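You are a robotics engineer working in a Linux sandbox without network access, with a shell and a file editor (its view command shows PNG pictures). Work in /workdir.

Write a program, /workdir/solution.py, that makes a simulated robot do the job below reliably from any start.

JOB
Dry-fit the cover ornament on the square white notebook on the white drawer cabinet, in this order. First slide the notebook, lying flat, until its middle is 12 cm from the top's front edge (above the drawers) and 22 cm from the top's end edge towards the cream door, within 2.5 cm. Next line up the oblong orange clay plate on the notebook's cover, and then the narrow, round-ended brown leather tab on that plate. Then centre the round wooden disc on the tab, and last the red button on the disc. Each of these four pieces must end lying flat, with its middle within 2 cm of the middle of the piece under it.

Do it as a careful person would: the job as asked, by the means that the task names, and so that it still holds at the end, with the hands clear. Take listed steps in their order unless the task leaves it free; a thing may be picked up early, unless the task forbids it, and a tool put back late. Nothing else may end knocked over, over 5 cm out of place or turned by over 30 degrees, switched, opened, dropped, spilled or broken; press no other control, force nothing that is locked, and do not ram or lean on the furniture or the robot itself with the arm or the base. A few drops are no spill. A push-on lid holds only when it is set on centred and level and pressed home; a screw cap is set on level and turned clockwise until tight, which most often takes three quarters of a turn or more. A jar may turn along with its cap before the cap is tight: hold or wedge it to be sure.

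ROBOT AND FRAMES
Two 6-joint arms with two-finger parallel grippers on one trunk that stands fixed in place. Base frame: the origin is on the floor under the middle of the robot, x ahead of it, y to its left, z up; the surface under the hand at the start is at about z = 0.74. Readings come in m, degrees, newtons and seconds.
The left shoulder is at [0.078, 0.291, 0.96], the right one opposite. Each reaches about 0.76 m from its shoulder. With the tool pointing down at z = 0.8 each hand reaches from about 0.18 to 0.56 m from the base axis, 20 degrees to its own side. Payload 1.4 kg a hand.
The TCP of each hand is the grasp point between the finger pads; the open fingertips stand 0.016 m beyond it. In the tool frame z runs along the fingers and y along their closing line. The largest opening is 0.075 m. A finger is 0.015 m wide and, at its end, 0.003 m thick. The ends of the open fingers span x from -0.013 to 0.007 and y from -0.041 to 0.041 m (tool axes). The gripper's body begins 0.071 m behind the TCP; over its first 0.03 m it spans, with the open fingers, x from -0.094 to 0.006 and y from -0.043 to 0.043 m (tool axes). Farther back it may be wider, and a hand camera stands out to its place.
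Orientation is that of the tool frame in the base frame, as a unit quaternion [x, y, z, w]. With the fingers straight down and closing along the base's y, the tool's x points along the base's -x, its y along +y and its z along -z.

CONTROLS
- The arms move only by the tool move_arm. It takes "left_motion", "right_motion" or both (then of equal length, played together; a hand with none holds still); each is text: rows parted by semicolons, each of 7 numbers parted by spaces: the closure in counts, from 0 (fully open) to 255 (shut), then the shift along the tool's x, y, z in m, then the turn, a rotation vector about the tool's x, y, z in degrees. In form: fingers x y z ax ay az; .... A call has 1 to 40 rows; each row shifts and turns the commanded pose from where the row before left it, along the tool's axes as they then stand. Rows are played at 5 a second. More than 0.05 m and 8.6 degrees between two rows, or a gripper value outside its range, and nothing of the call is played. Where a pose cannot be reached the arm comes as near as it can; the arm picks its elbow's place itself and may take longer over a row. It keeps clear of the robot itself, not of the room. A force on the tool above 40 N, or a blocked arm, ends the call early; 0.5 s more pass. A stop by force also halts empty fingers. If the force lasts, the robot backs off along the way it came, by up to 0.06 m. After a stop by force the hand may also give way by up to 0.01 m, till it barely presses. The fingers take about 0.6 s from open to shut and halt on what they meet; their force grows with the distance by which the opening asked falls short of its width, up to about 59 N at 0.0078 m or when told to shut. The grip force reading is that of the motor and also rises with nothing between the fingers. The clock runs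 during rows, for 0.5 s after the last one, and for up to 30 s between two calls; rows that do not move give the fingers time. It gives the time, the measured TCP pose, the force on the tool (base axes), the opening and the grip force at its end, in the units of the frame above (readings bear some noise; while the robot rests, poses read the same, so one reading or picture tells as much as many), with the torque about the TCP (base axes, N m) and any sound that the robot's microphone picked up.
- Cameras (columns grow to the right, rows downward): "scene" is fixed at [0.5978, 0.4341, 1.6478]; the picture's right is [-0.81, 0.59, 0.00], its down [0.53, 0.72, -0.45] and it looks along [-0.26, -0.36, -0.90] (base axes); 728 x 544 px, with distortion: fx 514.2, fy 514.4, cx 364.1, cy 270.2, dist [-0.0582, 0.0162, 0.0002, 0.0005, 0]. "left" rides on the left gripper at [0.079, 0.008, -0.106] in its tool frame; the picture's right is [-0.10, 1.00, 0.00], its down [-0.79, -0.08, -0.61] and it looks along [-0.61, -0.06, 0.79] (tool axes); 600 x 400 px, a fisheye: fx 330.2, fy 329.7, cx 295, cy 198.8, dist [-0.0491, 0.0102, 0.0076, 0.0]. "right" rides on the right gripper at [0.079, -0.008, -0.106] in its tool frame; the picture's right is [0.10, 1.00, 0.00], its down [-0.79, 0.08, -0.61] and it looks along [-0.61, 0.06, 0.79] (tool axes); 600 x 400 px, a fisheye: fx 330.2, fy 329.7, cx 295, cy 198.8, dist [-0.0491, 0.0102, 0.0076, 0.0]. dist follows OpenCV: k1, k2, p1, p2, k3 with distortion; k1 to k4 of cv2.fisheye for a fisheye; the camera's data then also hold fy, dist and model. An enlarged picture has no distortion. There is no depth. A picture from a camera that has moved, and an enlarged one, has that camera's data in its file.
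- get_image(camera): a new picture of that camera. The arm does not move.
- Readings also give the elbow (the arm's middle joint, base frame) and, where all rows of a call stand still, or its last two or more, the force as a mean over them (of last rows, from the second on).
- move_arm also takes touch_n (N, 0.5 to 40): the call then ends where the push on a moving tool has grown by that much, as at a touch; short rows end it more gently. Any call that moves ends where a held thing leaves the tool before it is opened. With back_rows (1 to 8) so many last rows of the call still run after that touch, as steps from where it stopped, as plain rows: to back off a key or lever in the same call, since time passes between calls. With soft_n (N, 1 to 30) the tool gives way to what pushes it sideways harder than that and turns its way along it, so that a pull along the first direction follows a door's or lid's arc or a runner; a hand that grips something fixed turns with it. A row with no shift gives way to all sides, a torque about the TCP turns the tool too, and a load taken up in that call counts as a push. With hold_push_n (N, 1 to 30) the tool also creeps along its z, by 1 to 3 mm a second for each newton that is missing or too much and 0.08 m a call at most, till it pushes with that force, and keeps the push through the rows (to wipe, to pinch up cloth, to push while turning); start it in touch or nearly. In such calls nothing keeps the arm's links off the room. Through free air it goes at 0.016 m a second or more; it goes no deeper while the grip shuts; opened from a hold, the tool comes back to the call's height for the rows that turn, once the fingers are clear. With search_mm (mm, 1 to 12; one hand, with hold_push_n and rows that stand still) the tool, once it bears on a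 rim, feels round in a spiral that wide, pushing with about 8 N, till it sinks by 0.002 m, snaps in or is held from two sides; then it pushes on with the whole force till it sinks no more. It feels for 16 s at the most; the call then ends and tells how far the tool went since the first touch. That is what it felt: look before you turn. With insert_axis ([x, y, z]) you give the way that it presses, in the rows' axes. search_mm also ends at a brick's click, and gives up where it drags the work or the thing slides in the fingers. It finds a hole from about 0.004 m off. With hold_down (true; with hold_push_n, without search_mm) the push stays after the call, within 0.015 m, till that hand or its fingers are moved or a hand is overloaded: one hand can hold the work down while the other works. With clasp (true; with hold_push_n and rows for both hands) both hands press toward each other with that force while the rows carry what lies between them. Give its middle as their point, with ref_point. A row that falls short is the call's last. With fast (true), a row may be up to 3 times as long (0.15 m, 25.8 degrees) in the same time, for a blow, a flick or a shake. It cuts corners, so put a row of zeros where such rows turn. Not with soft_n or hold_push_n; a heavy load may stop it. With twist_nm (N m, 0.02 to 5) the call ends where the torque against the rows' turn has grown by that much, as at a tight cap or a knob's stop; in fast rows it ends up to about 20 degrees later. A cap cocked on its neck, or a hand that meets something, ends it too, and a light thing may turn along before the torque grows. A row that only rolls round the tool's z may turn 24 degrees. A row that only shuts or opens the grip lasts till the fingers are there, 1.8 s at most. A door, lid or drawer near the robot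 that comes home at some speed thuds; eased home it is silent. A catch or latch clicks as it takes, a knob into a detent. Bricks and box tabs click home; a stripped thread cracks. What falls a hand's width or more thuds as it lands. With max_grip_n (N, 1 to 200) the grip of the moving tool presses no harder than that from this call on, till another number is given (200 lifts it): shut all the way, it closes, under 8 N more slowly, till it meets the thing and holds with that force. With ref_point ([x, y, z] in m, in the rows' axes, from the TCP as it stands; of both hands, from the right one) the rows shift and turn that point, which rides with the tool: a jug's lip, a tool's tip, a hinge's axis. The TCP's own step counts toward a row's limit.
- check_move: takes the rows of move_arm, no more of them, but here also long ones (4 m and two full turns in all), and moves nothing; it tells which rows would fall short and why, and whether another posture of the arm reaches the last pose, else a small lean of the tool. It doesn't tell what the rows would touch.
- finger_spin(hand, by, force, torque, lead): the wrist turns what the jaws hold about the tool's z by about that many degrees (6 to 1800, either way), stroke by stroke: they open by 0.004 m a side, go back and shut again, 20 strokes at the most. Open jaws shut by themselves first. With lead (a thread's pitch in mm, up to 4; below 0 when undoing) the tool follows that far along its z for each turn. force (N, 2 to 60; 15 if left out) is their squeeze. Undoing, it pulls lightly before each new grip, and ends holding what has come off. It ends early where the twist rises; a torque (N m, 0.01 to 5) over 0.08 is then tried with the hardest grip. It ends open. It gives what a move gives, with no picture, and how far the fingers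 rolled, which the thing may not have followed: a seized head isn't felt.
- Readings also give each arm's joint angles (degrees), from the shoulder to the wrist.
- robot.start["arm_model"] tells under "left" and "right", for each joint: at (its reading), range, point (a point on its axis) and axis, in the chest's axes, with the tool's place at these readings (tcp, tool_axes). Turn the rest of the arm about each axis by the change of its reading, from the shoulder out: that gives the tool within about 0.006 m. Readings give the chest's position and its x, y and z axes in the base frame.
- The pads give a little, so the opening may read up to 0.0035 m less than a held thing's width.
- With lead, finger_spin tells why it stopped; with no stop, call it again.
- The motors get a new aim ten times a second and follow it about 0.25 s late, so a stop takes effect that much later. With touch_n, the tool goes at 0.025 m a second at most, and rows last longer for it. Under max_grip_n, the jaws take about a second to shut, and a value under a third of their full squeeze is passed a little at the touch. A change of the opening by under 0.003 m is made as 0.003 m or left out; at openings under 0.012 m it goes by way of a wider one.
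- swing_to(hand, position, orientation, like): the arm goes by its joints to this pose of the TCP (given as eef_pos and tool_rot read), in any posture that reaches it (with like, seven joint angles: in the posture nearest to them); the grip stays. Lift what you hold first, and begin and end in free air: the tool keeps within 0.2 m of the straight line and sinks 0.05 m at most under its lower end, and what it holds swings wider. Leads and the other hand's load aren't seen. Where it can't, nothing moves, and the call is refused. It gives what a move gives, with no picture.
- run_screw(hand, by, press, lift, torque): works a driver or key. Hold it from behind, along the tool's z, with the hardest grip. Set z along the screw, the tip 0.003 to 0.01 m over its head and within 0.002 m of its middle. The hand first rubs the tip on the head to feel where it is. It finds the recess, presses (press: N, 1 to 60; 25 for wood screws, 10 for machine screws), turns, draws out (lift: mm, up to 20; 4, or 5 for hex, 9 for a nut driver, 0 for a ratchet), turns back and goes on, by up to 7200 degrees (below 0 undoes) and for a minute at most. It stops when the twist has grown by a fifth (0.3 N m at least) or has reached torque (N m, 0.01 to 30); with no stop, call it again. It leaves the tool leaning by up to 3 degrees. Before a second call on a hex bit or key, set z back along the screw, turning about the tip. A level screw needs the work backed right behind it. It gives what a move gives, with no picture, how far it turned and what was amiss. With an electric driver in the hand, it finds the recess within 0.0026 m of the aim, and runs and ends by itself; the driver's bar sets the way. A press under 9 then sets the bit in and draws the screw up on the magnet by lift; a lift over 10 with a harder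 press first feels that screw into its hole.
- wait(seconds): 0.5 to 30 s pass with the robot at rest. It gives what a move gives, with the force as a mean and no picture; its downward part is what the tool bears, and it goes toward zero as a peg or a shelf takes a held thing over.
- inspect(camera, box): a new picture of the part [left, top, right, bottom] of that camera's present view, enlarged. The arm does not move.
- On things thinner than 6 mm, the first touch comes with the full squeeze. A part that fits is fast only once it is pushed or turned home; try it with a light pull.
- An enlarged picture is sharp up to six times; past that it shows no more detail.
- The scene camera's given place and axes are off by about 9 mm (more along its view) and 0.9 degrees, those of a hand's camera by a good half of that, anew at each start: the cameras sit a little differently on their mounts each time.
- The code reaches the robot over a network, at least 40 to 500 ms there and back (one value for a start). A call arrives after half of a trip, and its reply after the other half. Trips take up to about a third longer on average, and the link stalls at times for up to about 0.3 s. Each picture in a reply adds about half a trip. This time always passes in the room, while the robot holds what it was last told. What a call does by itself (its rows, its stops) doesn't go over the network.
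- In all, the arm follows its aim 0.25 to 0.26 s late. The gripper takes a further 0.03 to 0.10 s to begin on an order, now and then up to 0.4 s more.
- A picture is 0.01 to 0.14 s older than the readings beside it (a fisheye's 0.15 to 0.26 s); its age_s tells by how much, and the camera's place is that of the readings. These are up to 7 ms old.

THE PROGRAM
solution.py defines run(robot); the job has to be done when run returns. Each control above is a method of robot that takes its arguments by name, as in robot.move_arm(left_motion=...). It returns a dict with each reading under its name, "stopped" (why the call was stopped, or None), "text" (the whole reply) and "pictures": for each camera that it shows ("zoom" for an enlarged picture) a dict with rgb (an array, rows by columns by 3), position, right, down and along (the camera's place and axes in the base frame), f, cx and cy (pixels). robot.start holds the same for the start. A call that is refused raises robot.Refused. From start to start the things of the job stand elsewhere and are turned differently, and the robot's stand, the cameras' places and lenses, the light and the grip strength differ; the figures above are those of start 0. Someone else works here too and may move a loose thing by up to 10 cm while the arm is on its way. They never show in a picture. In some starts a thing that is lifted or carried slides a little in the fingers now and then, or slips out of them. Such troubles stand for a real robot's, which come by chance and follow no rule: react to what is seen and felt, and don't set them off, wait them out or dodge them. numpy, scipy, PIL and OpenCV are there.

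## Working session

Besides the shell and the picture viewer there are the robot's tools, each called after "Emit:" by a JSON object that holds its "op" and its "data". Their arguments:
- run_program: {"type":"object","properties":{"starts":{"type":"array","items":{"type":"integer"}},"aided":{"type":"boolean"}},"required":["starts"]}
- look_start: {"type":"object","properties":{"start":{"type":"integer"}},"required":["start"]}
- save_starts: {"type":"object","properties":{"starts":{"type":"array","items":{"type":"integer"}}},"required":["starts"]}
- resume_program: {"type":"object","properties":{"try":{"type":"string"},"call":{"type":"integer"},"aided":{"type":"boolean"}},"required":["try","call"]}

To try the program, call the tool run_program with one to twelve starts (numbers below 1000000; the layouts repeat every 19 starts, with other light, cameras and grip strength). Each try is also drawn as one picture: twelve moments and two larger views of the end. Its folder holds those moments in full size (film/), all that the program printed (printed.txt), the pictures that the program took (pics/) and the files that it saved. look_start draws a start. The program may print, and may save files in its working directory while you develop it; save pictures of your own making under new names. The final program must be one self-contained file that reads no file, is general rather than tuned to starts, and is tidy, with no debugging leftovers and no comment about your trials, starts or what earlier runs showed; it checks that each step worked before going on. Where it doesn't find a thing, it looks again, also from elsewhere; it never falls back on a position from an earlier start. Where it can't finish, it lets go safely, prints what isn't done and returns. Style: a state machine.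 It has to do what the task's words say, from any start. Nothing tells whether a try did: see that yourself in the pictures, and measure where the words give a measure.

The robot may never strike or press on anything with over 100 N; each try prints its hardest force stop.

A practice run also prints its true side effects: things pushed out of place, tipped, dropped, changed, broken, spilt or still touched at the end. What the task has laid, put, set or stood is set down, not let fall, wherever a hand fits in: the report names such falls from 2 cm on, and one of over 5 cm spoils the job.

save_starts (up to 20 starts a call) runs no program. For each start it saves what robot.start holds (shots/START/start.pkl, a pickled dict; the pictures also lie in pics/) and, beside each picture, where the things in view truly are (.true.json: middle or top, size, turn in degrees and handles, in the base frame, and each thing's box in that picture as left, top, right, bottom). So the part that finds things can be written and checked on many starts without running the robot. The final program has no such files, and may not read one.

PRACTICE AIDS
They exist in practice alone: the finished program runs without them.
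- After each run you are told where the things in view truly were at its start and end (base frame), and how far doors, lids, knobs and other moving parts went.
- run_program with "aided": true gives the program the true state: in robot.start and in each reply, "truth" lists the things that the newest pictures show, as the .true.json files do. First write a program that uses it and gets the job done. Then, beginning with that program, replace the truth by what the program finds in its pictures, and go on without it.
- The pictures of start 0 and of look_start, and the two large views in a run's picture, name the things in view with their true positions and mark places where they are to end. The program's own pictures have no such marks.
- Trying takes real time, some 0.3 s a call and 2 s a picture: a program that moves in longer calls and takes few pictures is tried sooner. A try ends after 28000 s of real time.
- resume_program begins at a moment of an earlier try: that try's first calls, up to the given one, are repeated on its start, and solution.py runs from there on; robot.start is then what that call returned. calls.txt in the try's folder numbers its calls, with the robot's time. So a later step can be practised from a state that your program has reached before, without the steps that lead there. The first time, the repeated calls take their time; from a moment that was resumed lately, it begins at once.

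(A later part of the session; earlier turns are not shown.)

Emit:
{"op": "run_program", "data": {"starts": [7,8], "aided": true}}

```text
start 7: the program ran to its end; ended at 638 s after 335 calls; force stops 0; side effects: none; picture: runs/025_start7/film.png
truly, at the start (base frame, m): notebook middle [0.484, 0.071, 0.75], turned 90.0 degrees; side cabinet top top [0.512, -0.15, 0.74], turned -90.0 degrees; polymer clay slab middle [0.373, -0.117, 0.744], turned 180.0 degrees; stiff leather tab middle [0.361, -0.248, 0.741], turned 180.0 degrees; wooden magnet blank middle [0.476, -0.214, 0.744], turned 62.0 degrees; coat button middle [0.343, 0.171, 0.742], turned -163.0 degrees; typewriter a key middle [0.408, -0.317, 0.772], slid to -0.0 (shut 0.0, open 0.003); typewriter z key middle [0.389, -0.323, 0.766], slid to -0.0 (shut 0.0, open 0.003); typewriter q key middle [0.423, -0.317, 0.778], slid to -0.0 (shut 0.0, open 0.003); typewriter s key middle [0.403, -0.329, 0.772], slid to -0.0 (shut 0.0, open 0.003); typewriter w key middle [0.419, -0.328, 0.778], slid to -0.0 (shut 0.0, open 0.003); typewriter x key middle [0.385, -0.335, 0.766], slid to -0.0 (shut 0.0, open 0.003); typewriter d key middle [0.398, -0.341, 0.772], slid to -0.0 (shut 0.0, open 0.003); typewriter e key middle [0.414, -0.34, 0.778], slid to -0.0 (shut 0.0, open 0.003); typewriter c key middle [0.38, -0.347, 0.766], slid to -0.0 (shut 0.0, open 0.003); typewriter space bar middle [0.363, -0.354, 0.762], slid to -0.0 (shut 0.0, open 0.003)
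truly, at the end (base frame, m): notebook middle [0.436, 0.011, 0.75], turned 89.0 degrees; side cabinet top top [0.512, -0.15, 0.74], turned -90.0 degrees; polymer clay slab middle [0.55, -0.034, 0.744], turned 179.0 degrees; stiff leather tab middle [0.361, -0.248, 0.741], turned 180.0 degrees; wooden magnet blank middle [0.476, -0.214, 0.744], turned 62.0 degrees; coat button middle [0.343, 0.171, 0.742], turned -163.0 degrees; typewriter space bar middle [0.363, -0.354, 0.762], slid to -0.0 (shut 0.0, open 0.003); typewriter v key middle [0.375, -0.359, 0.766], slid to -0.0 (shut 0.0, open 0.003); typewriter c key middle [0.38, -0.347, 0.766], slid to -0.0 (shut 0.0, open 0.003); typewriter b key middle [0.37, -0.371, 0.766], slid to -0.0 (shut 0.0, open 0.003); typewriter x key middle [0.385, -0.335, 0.766], slid to -0.0 (shut 0.0, open 0.003); typewriter n key middle [0.365, -0.383, 0.766], slid to -0.0 (shut 0.0, open 0.003); typewriter z key middle [0.389, -0.323, 0.766], slid to -0.0 (shut 0.0, open 0.003); typewriter g key middle [0.388, -0.364, 0.772], slid to -0.0 (shut 0.0, open 0.003); typewriter f key middle [0.393, -0.353, 0.772], slid to -0.0 (shut 0.0, open 0.003); typewriter h key middle [0.384, -0.376, 0.772], slid to -0.0 (shut 0.0, open 0.003)
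truly, parts that move: typewriter a key slides from 0 (shut) to 3 (open) mm: -0 at the start, -0 to -0 on the way, -0 at the end; typewriter z key slides from 0 (shut) to 3 (open) mm: -0 at the start, -0 to -0 on the way, -0 at the end; typewriter q key slides from 0 (shut) to 3 (open) mm: -0 at the start, -0 to -0 on the way, -0 at the end; typewriter s key slides from 0 (shut) to 3 (open) mm: -0 at the start, -0 to -0 on the way, -0 at the end; typewriter w key slides from 0 (shut) to 3 (open) mm: -0 at the start, -0 to -0 on the way, -0 at the end; typewriter x key slides from 0 (shut) to 3 (open) mm: -0 at the start, -0 to -0 on the way, -0 at the end; typewriter d key slides from 0 (shut) to 3 (open) mm: -0 at the start, -0 to -0 on the way, -0 at the end; typewriter e key slides from 0 (shut) to 3 (open) mm: -0 at the start, -0 to -0 on the way, -0 at the end
drop plate [ 88. -28.]
Not done: plate, tab, disc, button not in place.
sur sli:not sli:not app:pla sli:pla sli:pla sli:pla sli:pla sli:pla sli:pla sli:pla sli:pla giv | calls 335 looks 37

start 8: the program ran to its end; ended at 834 s after 403 calls; force stops 1, the hardest at 40 N; side effects: none; picture: runs/025_start8/film.png
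truly, at the start (base frame, m): notebook middle [0.53, 0.09, 0.75], turned 180.0 degrees; side cabinet top top [0.512, -0.15, 0.74], turned -90.0 degrees; polymer clay slab middle [0.403, -0.151, 0.744], turned 180.0 degrees; stiff leather tab middle [0.448, -0.209, 0.741], turned 180.0 degrees; wooden magnet blank middle [0.556, -0.04, 0.744], turned 159.0 degrees; coat button middle [0.406, 0.212, 0.742], turned 71.0 degrees; typewriter q key middle [0.423, -0.317, 0.778], slid to -0.0 (shut 0.0, open 0.003); typewriter a key middle [0.408, -0.317, 0.772], slid to -0.0 (shut 0.0, open 0.003); typewriter z key middle [0.389, -0.323, 0.766], slid to -0.0 (shut 0.0, open 0.003); typewriter w key middle [0.419, -0.328, 0.778], slid to -0.0 (shut 0.0, open 0.003); typewriter s key middle [0.403, -0.329, 0.772], slid to -0.0 (shut 0.0, open 0.003); typewriter x key middle [0.385, -0.335, 0.766], slid to -0.0 (shut 0.0, open 0.003); typewriter e key middle [0.414, -0.34, 0.778], slid to -0.0 (shut 0.0, open 0.003); typewriter d key middle [0.398, -0.341, 0.772], slid to -0.0 (shut 0.0, open 0.003); typewriter r key middle [0.409, -0.352, 0.778], slid to -0.0 (shut 0.0, open 0.003); typewriter c key middle [0.38, -0.347, 0.766], slid to -0.0 (shut 0.0, open 0.003)
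truly, at the end (base frame, m): notebook middle [0.415, 0.008, 0.75], turned 177.0 degrees; side cabinet top top [0.512, -0.15, 0.74], turned -90.0 degrees; polymer clay slab middle [0.394, 0.006, 0.764], turned -170.0 degrees; stiff leather tab middle [0.392, 0.015, 0.769], turned -166.0 degrees; wooden magnet blank middle [0.403, -0.04, 0.768], turned -170.0 degrees; coat button middle [0.406, 0.212, 0.742], turned 71.0 degrees; typewriter space bar middle [0.363, -0.354, 0.762], slid to -0.0 (shut 0.0, open 0.003); typewriter c key middle [0.38, -0.347, 0.766], slid to -0.0 (shut 0.0, open 0.003); typewriter v key middle [0.375, -0.359, 0.766], slid to -0.0 (shut 0.0, open 0.003); typewriter x key middle [0.385, -0.335, 0.766], slid to -0.0 (shut 0.0, open 0.003); typewriter b key middle [0.37, -0.371, 0.766], slid to -0.0 (shut 0.0, open 0.003); typewriter z key middle [0.389, -0.323, 0.766], slid to -0.0 (shut 0.0, open 0.003); typewriter f key middle [0.393, -0.353, 0.772], slid to -0.0 (shut 0.0, open 0.003); typewriter g key middle [0.388, -0.364, 0.772], slid to -0.0 (shut 0.0, open 0.003); typewriter n key middle [0.365, -0.383, 0.766], slid to -0.0 (shut 0.0, open 0.003); typewriter d key middle [0.398, -0.341, 0.772], slid to -0.0 (shut 0.0, open 0.003)
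truly, parts that move: typewriter q key slides from 0 (shut) to 3 (open) mm: -0 at the start, -0 to -0 on the way, -0 at the end; typewriter a key slides from 0 (shut) to 3 (open) mm: -0 at the start, -0 to -0 on the way, -0 at the end; typewriter z key slides from 0 (shut) to 3 (open) mm: -0 at the start, -0 to -0 on the way, -0 at the end; typewriter w key slides from 0 (shut) to 3 (open) mm: -0 at the start, -0 to -0 on the way, -0 at the end; typewriter s key slides from 0 (shut) to 3 (open) mm: -0 at the start, -0 to -0 on the way, -0 at the end; typewriter x key slides from 0 (shut) to 3 (open) mm: -0 at the start, -0 to -0 on the way, -0 at the end; typewriter e key slides from 0 (shut) to 3 (open) mm: -0 at the start, -0 to -0 on the way, -0 at the end; typewriter d key slides from 0 (shut) to 3 (open) mm: -0 at the start, -0 to -0 on the way, -0 at the end
drop plate [ -2. -88.]
stopped: stopped in row 10 (right hand): the held thing left the tool; the commanded pose
drop tab [ -1. -34.]
stopped: stopped in row 3 (right hand): the held thing left the tool; the commanded pose 
drop disc [  2. -20.]
stopped: stopped in row 5 (right hand): the force on the tool passed its limit at 40 N (t
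Not done: plate, disc, button not in place.
sur sli:not sli:not app:pla sli:pla app:pla pla app:tab app:tab pla app:dis sli:dis app:tab mis app:tab pla giv | calls 403 looks 47
```

```bash
cd /workdir; ls; ls dev; ls runs | tail -30; wc -l dev/p*.py
```

```text
__pycache__
dev
pics
runs
shots
solution.py
start0
bench.py
build.sh
devlog.py
drops.py
ed.py
exp1.py
exp2.py
exp3.py
explib.py
final.py
fing.py
fit0.py
fstat.py
kin.py
lean.py
lk.py
off.py
ov.sh
p1_base.py
p2_vision.py
p3_arm.py
p4_job.py
rep.py
replay.py
resid.py
sheet.py
slides.py
t_block.py
t_drag.py
t_start.py
touch.py
truepose.py
why.py
010_start8
011_start3
012_start6
013_start6
014_start6
015_start5
015_start6
016_start6
017_start10
017_start6
017_start9
018_start11
018_start12
018_start13
018_start14
019_start15
019_start16
019_start17
019_start18
020_start19
020_start20
020_start21
021_start20
022_start20
023_start3
023_start4
024_start3
024_start7
025_start7
025_start8
  142 dev/p1_base.py
  477 dev/p2_vision.py
  272 dev/p3_arm.py
  586 dev/p4_job.py
 1477 total
```

```bash
cd /workdir/dev; cat p4_job.py
```

```text
# ---------------------------------------------------------------------------------------------
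# The job
# ---------------------------------------------------------------------------------------------
# Where to look from: the hand, its fingertips' place, and its yaw and tilt in degrees.
VIEWPOINTS = (
    ("right", (0.36, -0.19, 0.92), 0, 0),
    ("left", (0.45, 0.04, 0.91), 50, 5),
    ("left", (0.42, 0.14, 0.91), -50, 0),
    ("left", (0.34, 0.10, 0.92), 0, 0),
    ("right", (0.42, -0.04, 0.90), 20, 10),
    ("scene", None, 0, 0),
    ("right", (0.30, -0.10, 0.91), 0, 0),
    ("right", (0.44, -0.14, 0.90), 0, 10),
    ("left", (0.43, 0.00, 0.90), -20, 10),
    ("right", (0.40, -0.18, 0.92), 60, 0),
    ("left", (0.46, 0.20, 0.91), 0, 10),
    ("left", (0.30, 0.22, 0.91), 20, 0),
    ("left", (0.44, 0.12, 0.90), 80, 0),
)
MOST_TRIES, MOST_SURVEYS, MOST_INSPECTIONS = 9, 6, 45
GOOD_ENOUGH = 0.018  # a step that has been done is taken up again only beyond this
HOVER = 0.014
STROKE = 0.11  # the longest slide between two looks
SWEEP = 0.06  # the stroke that takes a leaning piece off the notebook's edge
FINGER_ROOM = 0.007  # between an open finger and the piece, where nothing is in the way

# How to get at a thing: the hand's yaw at the thing and at the goal, its opening, the place of the
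# fingertips from the thing's middle, their push in newtons if they slide it, the arm and its tilt.
Plan = namedtuple("Plan", "yaw end_yaw gap offset push arm tilt", defaults=(0.0, None, None))


class State(Enum):
    SURVEY = auto()
    CHOOSE = auto()
    INSPECT = auto()
    SLIDE = auto()
    APPROACH = auto()
    GRASP = auto()
    MISSED = auto()
    CARRY = auto()
    PLACE = auto()
    CHECK = auto()
    FINISH = auto()
    GIVE_UP = auto()
    END = auto()


class Job:
    """Each state is the method of its name, which returns the next state."""

    def __init__(self, robot):
        self.robot, self.world = robot, World()
        self.arms = {side: Arm(robot, self.world, side) for side in SIDES}
        self.arm = self.arms["right"]
        self.done, self.tries = set(), Counter()
        self.ground = []  # outline points of where the things have lain, and so of free room
        self.subject = None  # the thing that is being moved
        self.spot = None  # where it goes, if that isn't its place in the stack
        self.plan = None
        self.inspected = None  # the subject and the arm, if that arm has just had a close look
        self.origin = None  # where the piece in the hand was taken from
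        self.hold = None  # that piece's underside in tool axes, and its yaw from the hand's

    def run(self):
        state = State.SURVEY
        while state is not State.END:
            try:
                state = getattr(self, state.name.lower())()
            except self.robot.Refused as refusal:
                print(f"Refused: {refusal}")
                state = State.END if state is State.GIVE_UP else State.GIVE_UP

    # ----- States -----
    def survey(self):
        """Looks from one viewpoint after another till every thing has been found."""
        self.tries["survey"] += 1
        if self.tries["survey"] > MOST_SURVEYS:
            return State.GIVE_UP
        views = []
        for side, tip, yaw, tilt in VIEWPOINTS:
            arm = self.arms.get(side)
            if arm and (self.unsure() or arm.mount is None):
                self.use(arm).set_gap(MAX_GAP)
                arm.travel(np.array(tip), hand_axes(*np.radians([yaw, tilt])))
                views.append(arm.view())
                self.world.observe(views[-1], self.unsure())
            elif self.unsure():
                self.arm.park()
                picture = self.robot.get_image(camera=side)["pictures"][side]
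                self.world.observe(View(picture, side), self.unsure())
        self.world.find_leaning(views)
        return State.CHOOSE

    def choose(self):
        """Takes up the first step that doesn't hold. Nothing is touched without a close look."""
        inspected, self.inspected = self.inspected, None
        if any(name not in self.world.known for name in SHAPES):
            return State.SURVEY
        self.ground += [placed_outline(name, self.world[name])[0] for name in STACK]
        step = next((name for name in STACK if not self.holds(name)), None)
        self.done = set(STACK[:STACK.index(step)] if step else STACK)
        if step is None:
            return State.FINISH
        action = self.prepare(step)
        if action is State.GIVE_UP or self.tries[step] >= MOST_TRIES:
            return State.GIVE_UP
        if inspected != (self.subject, self.plan.arm):
            return State.INSPECT
        self.tries[step] += 1
        return action

    def inspect(self):
        """Brings the planned hand over the subject and looks at it."""
        self.tries["inspect"] += 1
        if self.tries["inspect"] > MOST_INSPECTIONS:
            return State.GIVE_UP
        self.use(self.plan.arm)
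        if self.overlook(self.plan.yaw, []):
            self.inspected = self.subject, self.arm
        return State.CHOOSE

    def slide(self):
        """Presses the fingertips on the subject, or down behind it, and draws it along."""
        name, plan, world = self.subject, self.plan, self.world
        self.arm.set_gap(plan.gap)
        place, surface = world[name][:2] + plan.offset, world.upper_face(name)
        axes, crest = hand_axes(plan.yaw, plan.tilt), self.crest(name)
        self.arm.go(np.append(place, crest + 2 * HOVER), axes)
        self.arm.settle(np.append(place, crest + HOVER), axes)
        landed = -0.01 < self.arm.lower(place, surface) < crest - surface + 0.01
        shift = landed * self.stroke(plan)
        if landed:
            self.arm.drag(shift, plan.push)
        for moved in (name, *world.riders(name)):
            world.shift(moved, shift, sigma=0.01 + 0.15 * np.linalg.norm(shift))
        self.arm.rise(crest + 0.04)
        return State.CHECK

    def approach(self):
        """Brings the open fingers just over the piece, which must still lie where it was seen."""
        name, world = self.subject, self.world
        self.arm.set_gap(self.plan.gap)
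        self.arm.go(*self.grasp_pose(2 * HOVER))
        for _ in range(3):
            before = world[name]
            self.arm.settle(*self.grasp_pose(HOVER))
            seen = name in world.observe(self.arm.view(), [name]) or name in world.leaning
            if not seen or self.has_moved(before):
                self.arm.rise(self.arm.lowest + 0.04)
                return State.CHOOSE if seen else State.CHECK
            if np.linalg.norm((self.grasp_pose(HOVER)[0] - self.arm.tip)[:2]) < 0.002:
                break
        return State.GRASP

    def grasp(self):
        """Sets the fingertips down beside the piece, closes them and checks their opening."""
        name, arm = self.subject, self.arm
        self.origin = self.world[name]
        raised = self.crest(name) - self.world.upper_face(name)
        if arm.lower(self.grasp_pose(0.0)[0][:2], self.origin[2]) < raised + 0.012:
            arm.set_gap(0.0)
            if abs(arm.gap + 0.001 - SHAPES[name].width) < 0.004:
                point = arm.axes.T @ (np.append(self.origin[:2], arm.lowest) - arm.tip)
                self.hold = point * [1, 0, 1], 0.0
                self.origin[2] = arm.lowest
                self.world.forget(name)
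                return State.CARRY
            self.release(self.plan.gap)
        self.world.shift(name, np.zeros(2), sigma=0.005)
        arm.rise(self.origin[2] + raised + 0.05)
        return State.MISSED

    def missed(self):
        """Looks at a piece that wasn't caught. It escapes to the side where its middle was."""
        if self.overlook(self.arm.yaw, self.done):
            escape = (self.world[self.subject] - self.origin)[:2] @ heading(self.plan.yaw)
            if 0.004 < abs(escape) < 0.04:
                self.arm.lead += 0.003 * np.sign(escape)
        return State.CHOOSE

    def carry(self):
        """Takes the piece low over the cabinet to just above its target, and lines it up there."""
        arm, world = self.arm, self.world
        under = STACK[STACK.index(self.subject) - 1] if self.spot is None else None
        height = max(world.upper_face("notebook") + 0.018, self.origin[2] + HOVER,
                     self.target()[2] + 0.006)
        arm.rise(height)
        seen = set()
        for pose in self.carrying_poses(height, lambda: under in seen or under is None):
            if not self.holding():
                return self.lost_hold()
            arm.go(*pose)
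            seen |= self.look_holding(under)
        for _ in range(4):
            if not self.holding():
                return self.lost_hold()
            if under and not (under in seen and all(map(self.holds, self.done))):
                return self.put_back(None if under in seen else under)
            arm.settle(*self.place_pose(HOVER))
            self.look_holding(under)
            if np.linalg.norm((self.place_pose(HOVER)[0] - arm.tip)[:2]) < 0.003:
                break
        return State.PLACE

    def place(self):
        """Lowers the piece till it bears, lets go and rises."""
        if not self.holding():
            return self.lost_hold()
        surface = self.target()[2]
        self.arm.lower(self.place_pose(0.0)[0][:2], surface)
        for name in self.done & set(PIECES):
            self.world.loosen(name, [0.002, 0.002, 0.0, 0.03])
        pose = self.carried_pose()
        self.world.put(self.subject, [*pose[:2], surface, pose[3]], sigma=0.006)
        self.release(self.arm.gap + 0.012)
        self.arm.rise(surface + 0.05)
        return State.CHECK

    def check(self):
        """Looks at what has just been handled, and at the rest of the stack."""
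        if self.subject != "notebook":
            self.overlook(self.arm.yaw, self.done)
        elif self.subject not in self.measure_notebook([self.subject]):
            self.world.forget(self.subject)
        return State.CHOOSE

    def finish(self):
        """Checks the whole job once more and takes the hands away."""
        seen = self.measure_notebook(STACK)
        if "button" not in seen:
            self.world.forget("button")
        if not all(map(self.holds, STACK)):
            return State.CHOOSE
        self.arm.park()
        print("Done: the notebook is in its place, with plate, tab, disc and button stacked on it.")
        return State.END

    def give_up(self):
        """Sets down what the hand holds, takes the hands away and says what isn't done."""
        lost = [name for name in SHAPES if name not in self.world.known]
        undone = [name for name in STACK if not self.holds(name)]
        print(f"Not done: {', '.join(undone)} not in place."
              + (f" Not found: {', '.join(lost)}." if lost else ""))
        if self.hold is not None:
            place = self.arm.tip[:2]
            self.arm.lower(place, self.world.resting_height(self.subject, place))
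            self.release(self.arm.gap + 0.009)
        self.arm.park()
        return State.END

    # ----- Goals -----
    def goal(self, name):
        """The pose in which a thing is to end; its yaw counts up to its symmetry."""
        world = self.world
        if name == "notebook":
            corner = world["corner"]
            place = corner[:2] + turn(corner[3]) @ [FROM_FRONT_EDGE - EDGE_INSET, -FROM_END_EDGE]
            return np.array([*place, TOP_Z, world[name][3]])
        under = STACK[STACK.index(name) - 1]
        return world[under] + [0.0, 0.0, SHAPES[under].height, 0.0]

    def target(self):
        """The pose to which the subject is going."""
        if self.spot is None:
            return self.goal(self.subject)
        return np.array([*self.spot, self.world.resting_height(self.subject, self.spot),
                         self.world[self.subject][3]])

    def yaw_period(self, name):
        """The turns that leave a piece lined up with the thing under it; 0 for any."""
        return {"plate": np.pi / 2, "tab": np.pi}.get(name, 0.0)

    def holds(self, name):
        """Whether a step's result is there. The demand eases with each try, within the job's."""
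        before = STACK[STACK.index(name) - 1] if name in PIECES else "corner"
        if not {name, before} <= self.world.known.keys() - self.world.leaning.keys():
            return False
        error, period = self.world[name] - self.goal(name), self.yaw_period(name)
        limit = GOOD_ENOUGH if name in self.done else min(0.009 + 0.002 * self.tries[name], 0.015)
        return (np.linalg.norm(error[:2]) < limit
                and (not period or abs(wrap(error[3], period)) < 15 * limit))

    def unsure(self):
        """The things still to be found. White on white has to be seen twice."""
        return [name for name in SHAPES
                if self.world.known.get(name, 0) < (1 if name in PIECES else 2)]

    # ----- Plans -----
    def prepare(self, step):
        """Sets subject, spot and plan for a step, or for clearing its way; returns the move."""
        way = self.route() if step == "notebook" else self.goal(step)[None, :2]
        blocker = self.blocker(step, way)
        self.subject, self.spot, self.plan = blocker or step, None, None
        lean = self.world.leaning.get(self.subject)
        if lean and lean.support == "notebook":
            self.spot = self.world[self.subject][:2] + SWEEP * lean.downhill
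            if self.world.inside_top(self.spot) > 0.01:
                self.plan = self.best_plan(self.sweeps(lean))
            if self.plan:
                return State.SLIDE
        aside = blocker or lean  # such a piece is first laid flat in a free spot
        if aside:
            self.spot = self.free_spot(self.subject, step, way)
        elif step == "notebook":
            self.spot = way[len(way) // 2]
        if self.subject in PIECES:
            if not aside or self.spot is not None:
                self.plan = self.best_plan(self.grasps())
            if self.plan:
                return State.APPROACH
            self.spot = self.free_spot(self.subject, step, way, drawn=True)
        if self.spot is not None:
            self.plan = self.best_plan(self.presses())
        return State.SLIDE if self.plan else State.GIVE_UP

    def neighbours(self, name):
        """The things that a thing may run into: neither under it nor on it."""
        world = self.world
        return [other for other in STACK if other != name and other not in world.riders(name)
                and world.upper_face(other) > world[name][2] + 0.001]

    def crest(self, name):
        """How high a thing's upper face may be, should it lean on what it touches."""
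        world, pose = self.world, self.world[name]
        return max([world.upper_face(name)] + [
            world.upper_face(other) + SHAPES[name].height for other in self.neighbours(name)
            if name in PIECES and clearance(name, pose, pose[:2], other, world[other]) < 0.005])

    def route(self):
        """Points along the notebook's way, which bends at its middle point to pass the pieces."""
        pose, goal = self.world["notebook"], self.goal("notebook")[:2]
        bends = grid_round((pose[:2] + goal) / 2, np.abs(pose[:2] - goal) / 2 + 0.02, 0.015)
        bends = np.vstack([goal, bends.reshape(-1, 2)])[:, None]
        shares = np.linspace(0, 1, 7)[:, None]
        ways = np.hstack([pose[:2] + shares * (bends - pose[:2]),
                          bends + shares[1:] * (goal - bends)])
        steps = np.linalg.norm(np.diff(ways, axis=1), axis=2)
        cost = steps.sum(axis=1) + 0.04 * (np.arange(len(ways)) > 0)
        for other in self.neighbours("notebook"):
            room = clearance("notebook", pose, ways[:, 1:], other, self.world[other])
            cost += (steps * np.square(np.maximum(0.025 - room, 0) / 0.012)).sum(axis=1)
        return ways[cost.argmin()]

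    def blocker(self, step, way):
        """A later piece that lies in a step's way."""
        world = self.world
        for other in STACK[STACK.index(step) + 1:]:
            room = clearance(step, self.goal(step), way, other, world[other])
            if other not in world.riders(step) and room.min() < -0.004:
                return other
        return None

    def free_spot(self, name, step, way, drawn=False):
        """The nearest place for a piece that is clear of the others and of a step's way. If it is
        to be drawn there, it meets nothing, and one that is on the notebook stays on it."""
        world, pose = self.world, self.world[name]
        places = grid_round(pose[:2], (0.2, 0.2), 0.008).reshape(-1, 2)
        others = set(STACK) - {name, *world.riders(name)}
        if drawn and name in world.riders("notebook"):
            places = places[distance_to("notebook", world["notebook"], places) < -0.012]
            others, margin = others - {"notebook"}, 0.014
        else:
            (xs, ys), margin = np.vstack(self.ground).T, 0.025
            places = places[(world.inside_top(places) > 0.05) & (places[:, 0] < xs.max() - margin)
                            & (places[:, 1] > ys.min() + margin)]
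        distance = np.linalg.norm(places - pose[:2], axis=1)
        free, cost = distance > 0.02, distance + 0.4 * places[:, 0]
        lines = pose[:2] + np.linspace(0, 1, 6)[:, None, None] * (places - pose[:2])
        for other in others:
            room = clearance(name, pose, lines if drawn else lines[-1:], other, world[other])
            free &= (room[-1] > 0.004) & (room.min(axis=0) > np.minimum(room[0] - 0.003, 0.005))
            cost += 12 * np.maximum(margin - room[-1], 0)
        for place in way if step != name else ():
            free &= clearance(name, pose, places, step, np.append(place, world[step][2:])) > margin
        return places[free][cost[free].argmin()] if free.any() else None

    def grasps(self):
        """Ways to pinch the subject, each as a penalty and a plan that still lacks arm and tilt."""
        name, world = self.subject, self.world
        pose, goal, shape = world[name], self.target(), SHAPES[name]
        period = self.yaw_period(name)
        yaws = pose[3] + np.pi * np.arange(2) if period else np.radians(np.arange(-90, 91, 15))
        end_yaws = wrap(goal[3] + np.arange(0, 2 * np.pi, period), 2 * np.pi) if period else [None]
        lean = world.leaning.get(name)
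        for yaw, end_yaw in product(wrap(yaws, 2 * np.pi), end_yaws):
            sideways = heading(yaw + np.pi / 2)
            if lean is None:
                rooms = [self.finger_room(yaw, sign * sideways) for sign in (-1, 1)]
                if min(rooms) >= 0.0015:
                    yield (4000 * (FINGER_ROOM - min(rooms)),
                           Plan(yaw, end_yaw, shape.width + sum(rooms),
                                sideways * (rooms[1] - rooms[0]) / 2))
            elif abs(sideways @ lean.downhill) < 0.5:  # only across its slope is it level
                yield (60 * abs(sideways @ lean.downhill) - 5 * heading(yaw) @ lean.downhill,
                       Plan(yaw, end_yaw, shape.width + 3 * FINGER_ROOM, np.zeros(2)))

    def finger_room(self, yaw, side):
        """How far from this side of the subject a finger can stand on the top, touching nothing."""
        name, world = self.subject, self.world
        pose = world[name]
        edge = pose[:2] + side * SHAPES[name].width / 2
        for room in np.arange(FINGER_ROOM, 0.001, -0.001):
            finger = edge + side * room + np.outer([-0.008, 0.0, 0.014], heading(yaw))
            heights = {other: world.upper_face(other) - pose[2] for other in self.neighbours(name)}
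            if world.inside_top(finger[1]) > 0.002 and all(
                    distance_to(other, world[other], finger).min() > room + 0.003 + 0.2 * height
                    for other, height in heights.items() if height > SHAPES[name].height / 3):
                return room
        return 0.0

    def presses(self):
        """Ways to set the fingertips on the subject, beside whatever lies on it or next to it."""
        name, world, width = self.subject, self.world, SHAPES[self.subject].width
        if name in PIECES:
            backs, gaps, push = (0, 0.15), (width / 4,), 8
        else:
            backs, gaps, push = (0, 0.1, 0.2, 0.3), (0.04, MAX_GAP), 20 + self.tries[name]
        for yaw, back, gap in product(np.radians(range(-90, 91, 10)), backs, gaps):
            plan = Plan(yaw, yaw, gap, -back * width * heading(yaw), push)
            tips = self.fingertips(plan)
            if all(distance_to(other, world[other], tips).min() > 0.005
                   for other in world.riders(name)):
                fingers = np.vstack([tips, tips + 0.014 * heading(yaw)])
                room = min([0.008] + [distance_to(other, world[other], fingers).min()
                                      for other in self.neighbours(name)])
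                stroke = np.linalg.norm(self.stroke(plan))
                yield 20 * (back + gap) - 120 * stroke - 2000 * room, plan

    def sweeps(self, lean):
        """Ways to set the fingertips on the notebook, behind a piece that leans on its edge."""
        name, pose = self.subject, self.world[self.subject]
        extent = ((pose[:2] - placed_outline(name, pose)[0]) @ lean.downhill).max()
        for yaw in np.radians(range(-90, 91, 10)):
            along = heading(yaw) @ lean.downhill
            behind = extent + 0.011 + 0.005 * along
            yield -25 * abs(along), Plan(yaw, yaw, 0.012, -behind * lean.downhill, push=3)

    def fingertips(self, plan):
        return (self.world[self.subject][:2] + plan.offset
                + np.outer([-0.5, 0.5], plan.gap * heading(plan.yaw + np.pi / 2)))

    def stroke(self, plan):
        """The next shift towards the spot. Fingertips that slip on the notebook must stay on it."""
        pose = self.world[self.subject]
        distance = np.linalg.norm(self.spot - pose[:2])
        way = (self.spot - pose[:2]) / distance
        for length in min(distance, STROKE) * np.arange(1.0, 0.2, -0.1):
            slipped = self.fingertips(plan) + (0.008 + 0.55 * length) * way
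            if self.subject in PIECES or distance_to(self.subject, pose, slipped).max() < 0:
                break
        return length * way

    def best_plan(self, options):
        """The option that an arm reaches at both ends, with little tilt and a straight wrist."""
        pose, goal, candidates = self.world[self.subject], self.target(), []
        for penalty, plan in options:
            for arm in self.arms.values():
                end_yaw = arm.bearing(goal) if plan.end_yaw is None else plan.end_yaw
                askew = abs(plan.yaw - arm.bearing(pose)) + abs(end_yaw - arm.bearing(goal))
                cost = penalty + 6 * askew + 8 * abs(end_yaw - plan.yaw) + 3 * (arm is not self.arm)
                for tilt in range(0, 36, 5):
                    chosen = plan._replace(arm=arm, tilt=np.radians(tilt), end_yaw=end_yaw)
                    candidates.append((cost + tilt, chosen))
        for _, plan in sorted(candidates, key=lambda candidate: candidate[0]):
            if all(plan.arm.reaches(np.append(end[:2] + plan.offset, end[2] + 0.04),
                                    hand_axes(yaw, plan.tilt))
                   for end, yaw in ((pose, plan.yaw), (goal, plan.end_yaw))):
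                return plan
        return None

    # ----- Looks -----
    def use(self, arm):
        """Makes this arm the working one, with the other out of its way."""
        for other in self.arms.values():
            if other is not arm:
                other.park()
        self.arm = arm
        return arm

    def overlook(self, yaw, others):
        """Looks at the subject from a hand's breadth above it; if that fails, it counts as lost."""
        name, world, views = self.subject, self.world, []
        self.arm.set_gap(MAX_GAP)
        for twist, distance in ((0.0, 0.09), (-0.45, 0.11)):
            axes = hand_axes(yaw + twist, self.plan.tilt)
            spot = np.append(world[name][:2] - 0.03 * heading(yaw + twist), world.upper_face(name))
            self.arm.travel(spot - distance * axes[:, 2], axes)
            views.append(self.arm.view())
            if name in world.observe(views[-1], [name, *others]):
                return True
        if not world.riders(name) and name not in world.leaning:
            world.forget(name)
            world.find_leaning(views)
        return name in world.known

    def has_moved(self, before):
        change, symmetry = self.world[self.subject] - before, SHAPES[self.subject].symmetry_deg
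        return (np.linalg.norm(change[:2]) > 0.015
                or (symmetry and abs(wrap(change[3], np.radians(symmetry))) > 0.15))

    def measure_notebook(self, wanted):
        """Looks at the notebook together with both edges of the top, from two sides."""
        arm, seen = self.use(self.arms["left"]), set()
        arm.set_gap(MAX_GAP)
        for inset, yaw in (((0.12, -0.24), 45), ((0.10, -0.11), -45)):
            corner = self.world["corner"]
            arm.travel(np.append(corner[:2] + turn(corner[3]) @ inset, 0.91),
                       hand_axes(corner[3] + np.radians(yaw), 0.0))
            seen |= self.world.observe(arm.view(), wanted)
        return seen

    def look_holding(self, under):
        """Sees how the piece sits in the fingers, and what lies about."""
        name, arm, world = self.subject, self.arm, self.world
        if not self.holding():
            return set()
        view = arm.view()
        found = world.find_near(view, name, self.carried_pose(), held=True)
        if found is not None:
            self.hold = arm.axes.T @ (found.pose[:3] - arm.tip), found.pose[3] - arm.yaw
        view.hide(name, self.carried_pose(), world[arm.side])
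        return world.observe(view, [under] if under in PIECES else [])

    # ----- Handling -----
    def grasp_pose(self, above):
        """The fingertips' pose over the subject, `above` its upper face."""
        pose, plan, period = self.world[self.subject], self.plan, self.yaw_period(self.subject)
        yaw = plan.yaw + (wrap(pose[3] - plan.yaw, np.pi) if period else 0.0)
        place = pose[:2] + plan.offset + plan.arm.lead * heading(yaw)
        return np.append(place, self.crest(self.subject) + above), hand_axes(yaw, plan.tilt)

    def place_pose(self, above):
        """The fingertips' pose that has the held piece lined up `above` its target."""
        goal, plan, period = self.target(), self.plan, self.yaw_period(self.subject)
        point, twist = self.hold
        yaw = plan.end_yaw + (wrap(goal[3] - twist - plan.end_yaw, period) if period else 0.0)
        axes = hand_axes(yaw, plan.tilt)
        return np.append(goal[:2] - (axes @ point)[:2], goal[2] + above), axes

    def carrying_poses(self, height, target_seen):
        """The way to the target: beside it, where the camera sees past the fingers, and over it."""
        tip, axes = self.place_pose(HOVER)
        ahead, sideways = turn(self.plan.end_yaw).T
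        ahead = ahead * (-0.04 if self.subject == "plate" else 0.01)
        near = np.copysign(0.07, sideways @ (self.arm.tip - tip)[:2]) * sideways
        above = max(2 * HOVER, height - self.target()[2])
        if np.linalg.norm((self.arm.tip - tip)[:2]) > 0.08:
            yield np.append(tip[:2] + ahead + near, height + 0.003), axes
        self.arm.rise(self.target()[2] + above)
        yield self.place_pose(above)
        for aside in (-near, near):
            if not target_seen():
                yield np.append(tip[:2] + ahead + aside, self.target()[2] + above), axes
                yield self.place_pose(above)

    def carried_pose(self):
        point, twist = self.hold
        return np.append(self.arm.tip + self.arm.axes @ point, self.arm.yaw + twist)

    def holding(self):
        return self.arm.gap > SHAPES[self.subject].width / 2

    def release(self, gap):
        self.hold = None
        self.arm.ease()
        self.arm.set_gap(gap)

    def lost_hold(self):
        """The piece has left the fingers: it is looked for under them."""
        pose = self.carried_pose()
        pose[2] = self.world.resting_height(self.subject, pose[:2])
        self.world.put(self.subject, pose, sigma=0.025)
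        self.hold = None
        self.arm.rise(self.arm.lowest + 0.03)
        return State.CHECK

    def put_back(self, missing):
        """The stack isn't as it was: the piece goes back to where it came from."""
        self.world.forget(missing)
        self.spot, self.plan = self.origin[:2], self.plan._replace(end_yaw=self.plan.yaw)
        self.origin = self.carried_pose() - [0.0, 0.0, HOVER, 0.0]
        return State.CARRY


def run(robot):
    Job(robot).run()
```

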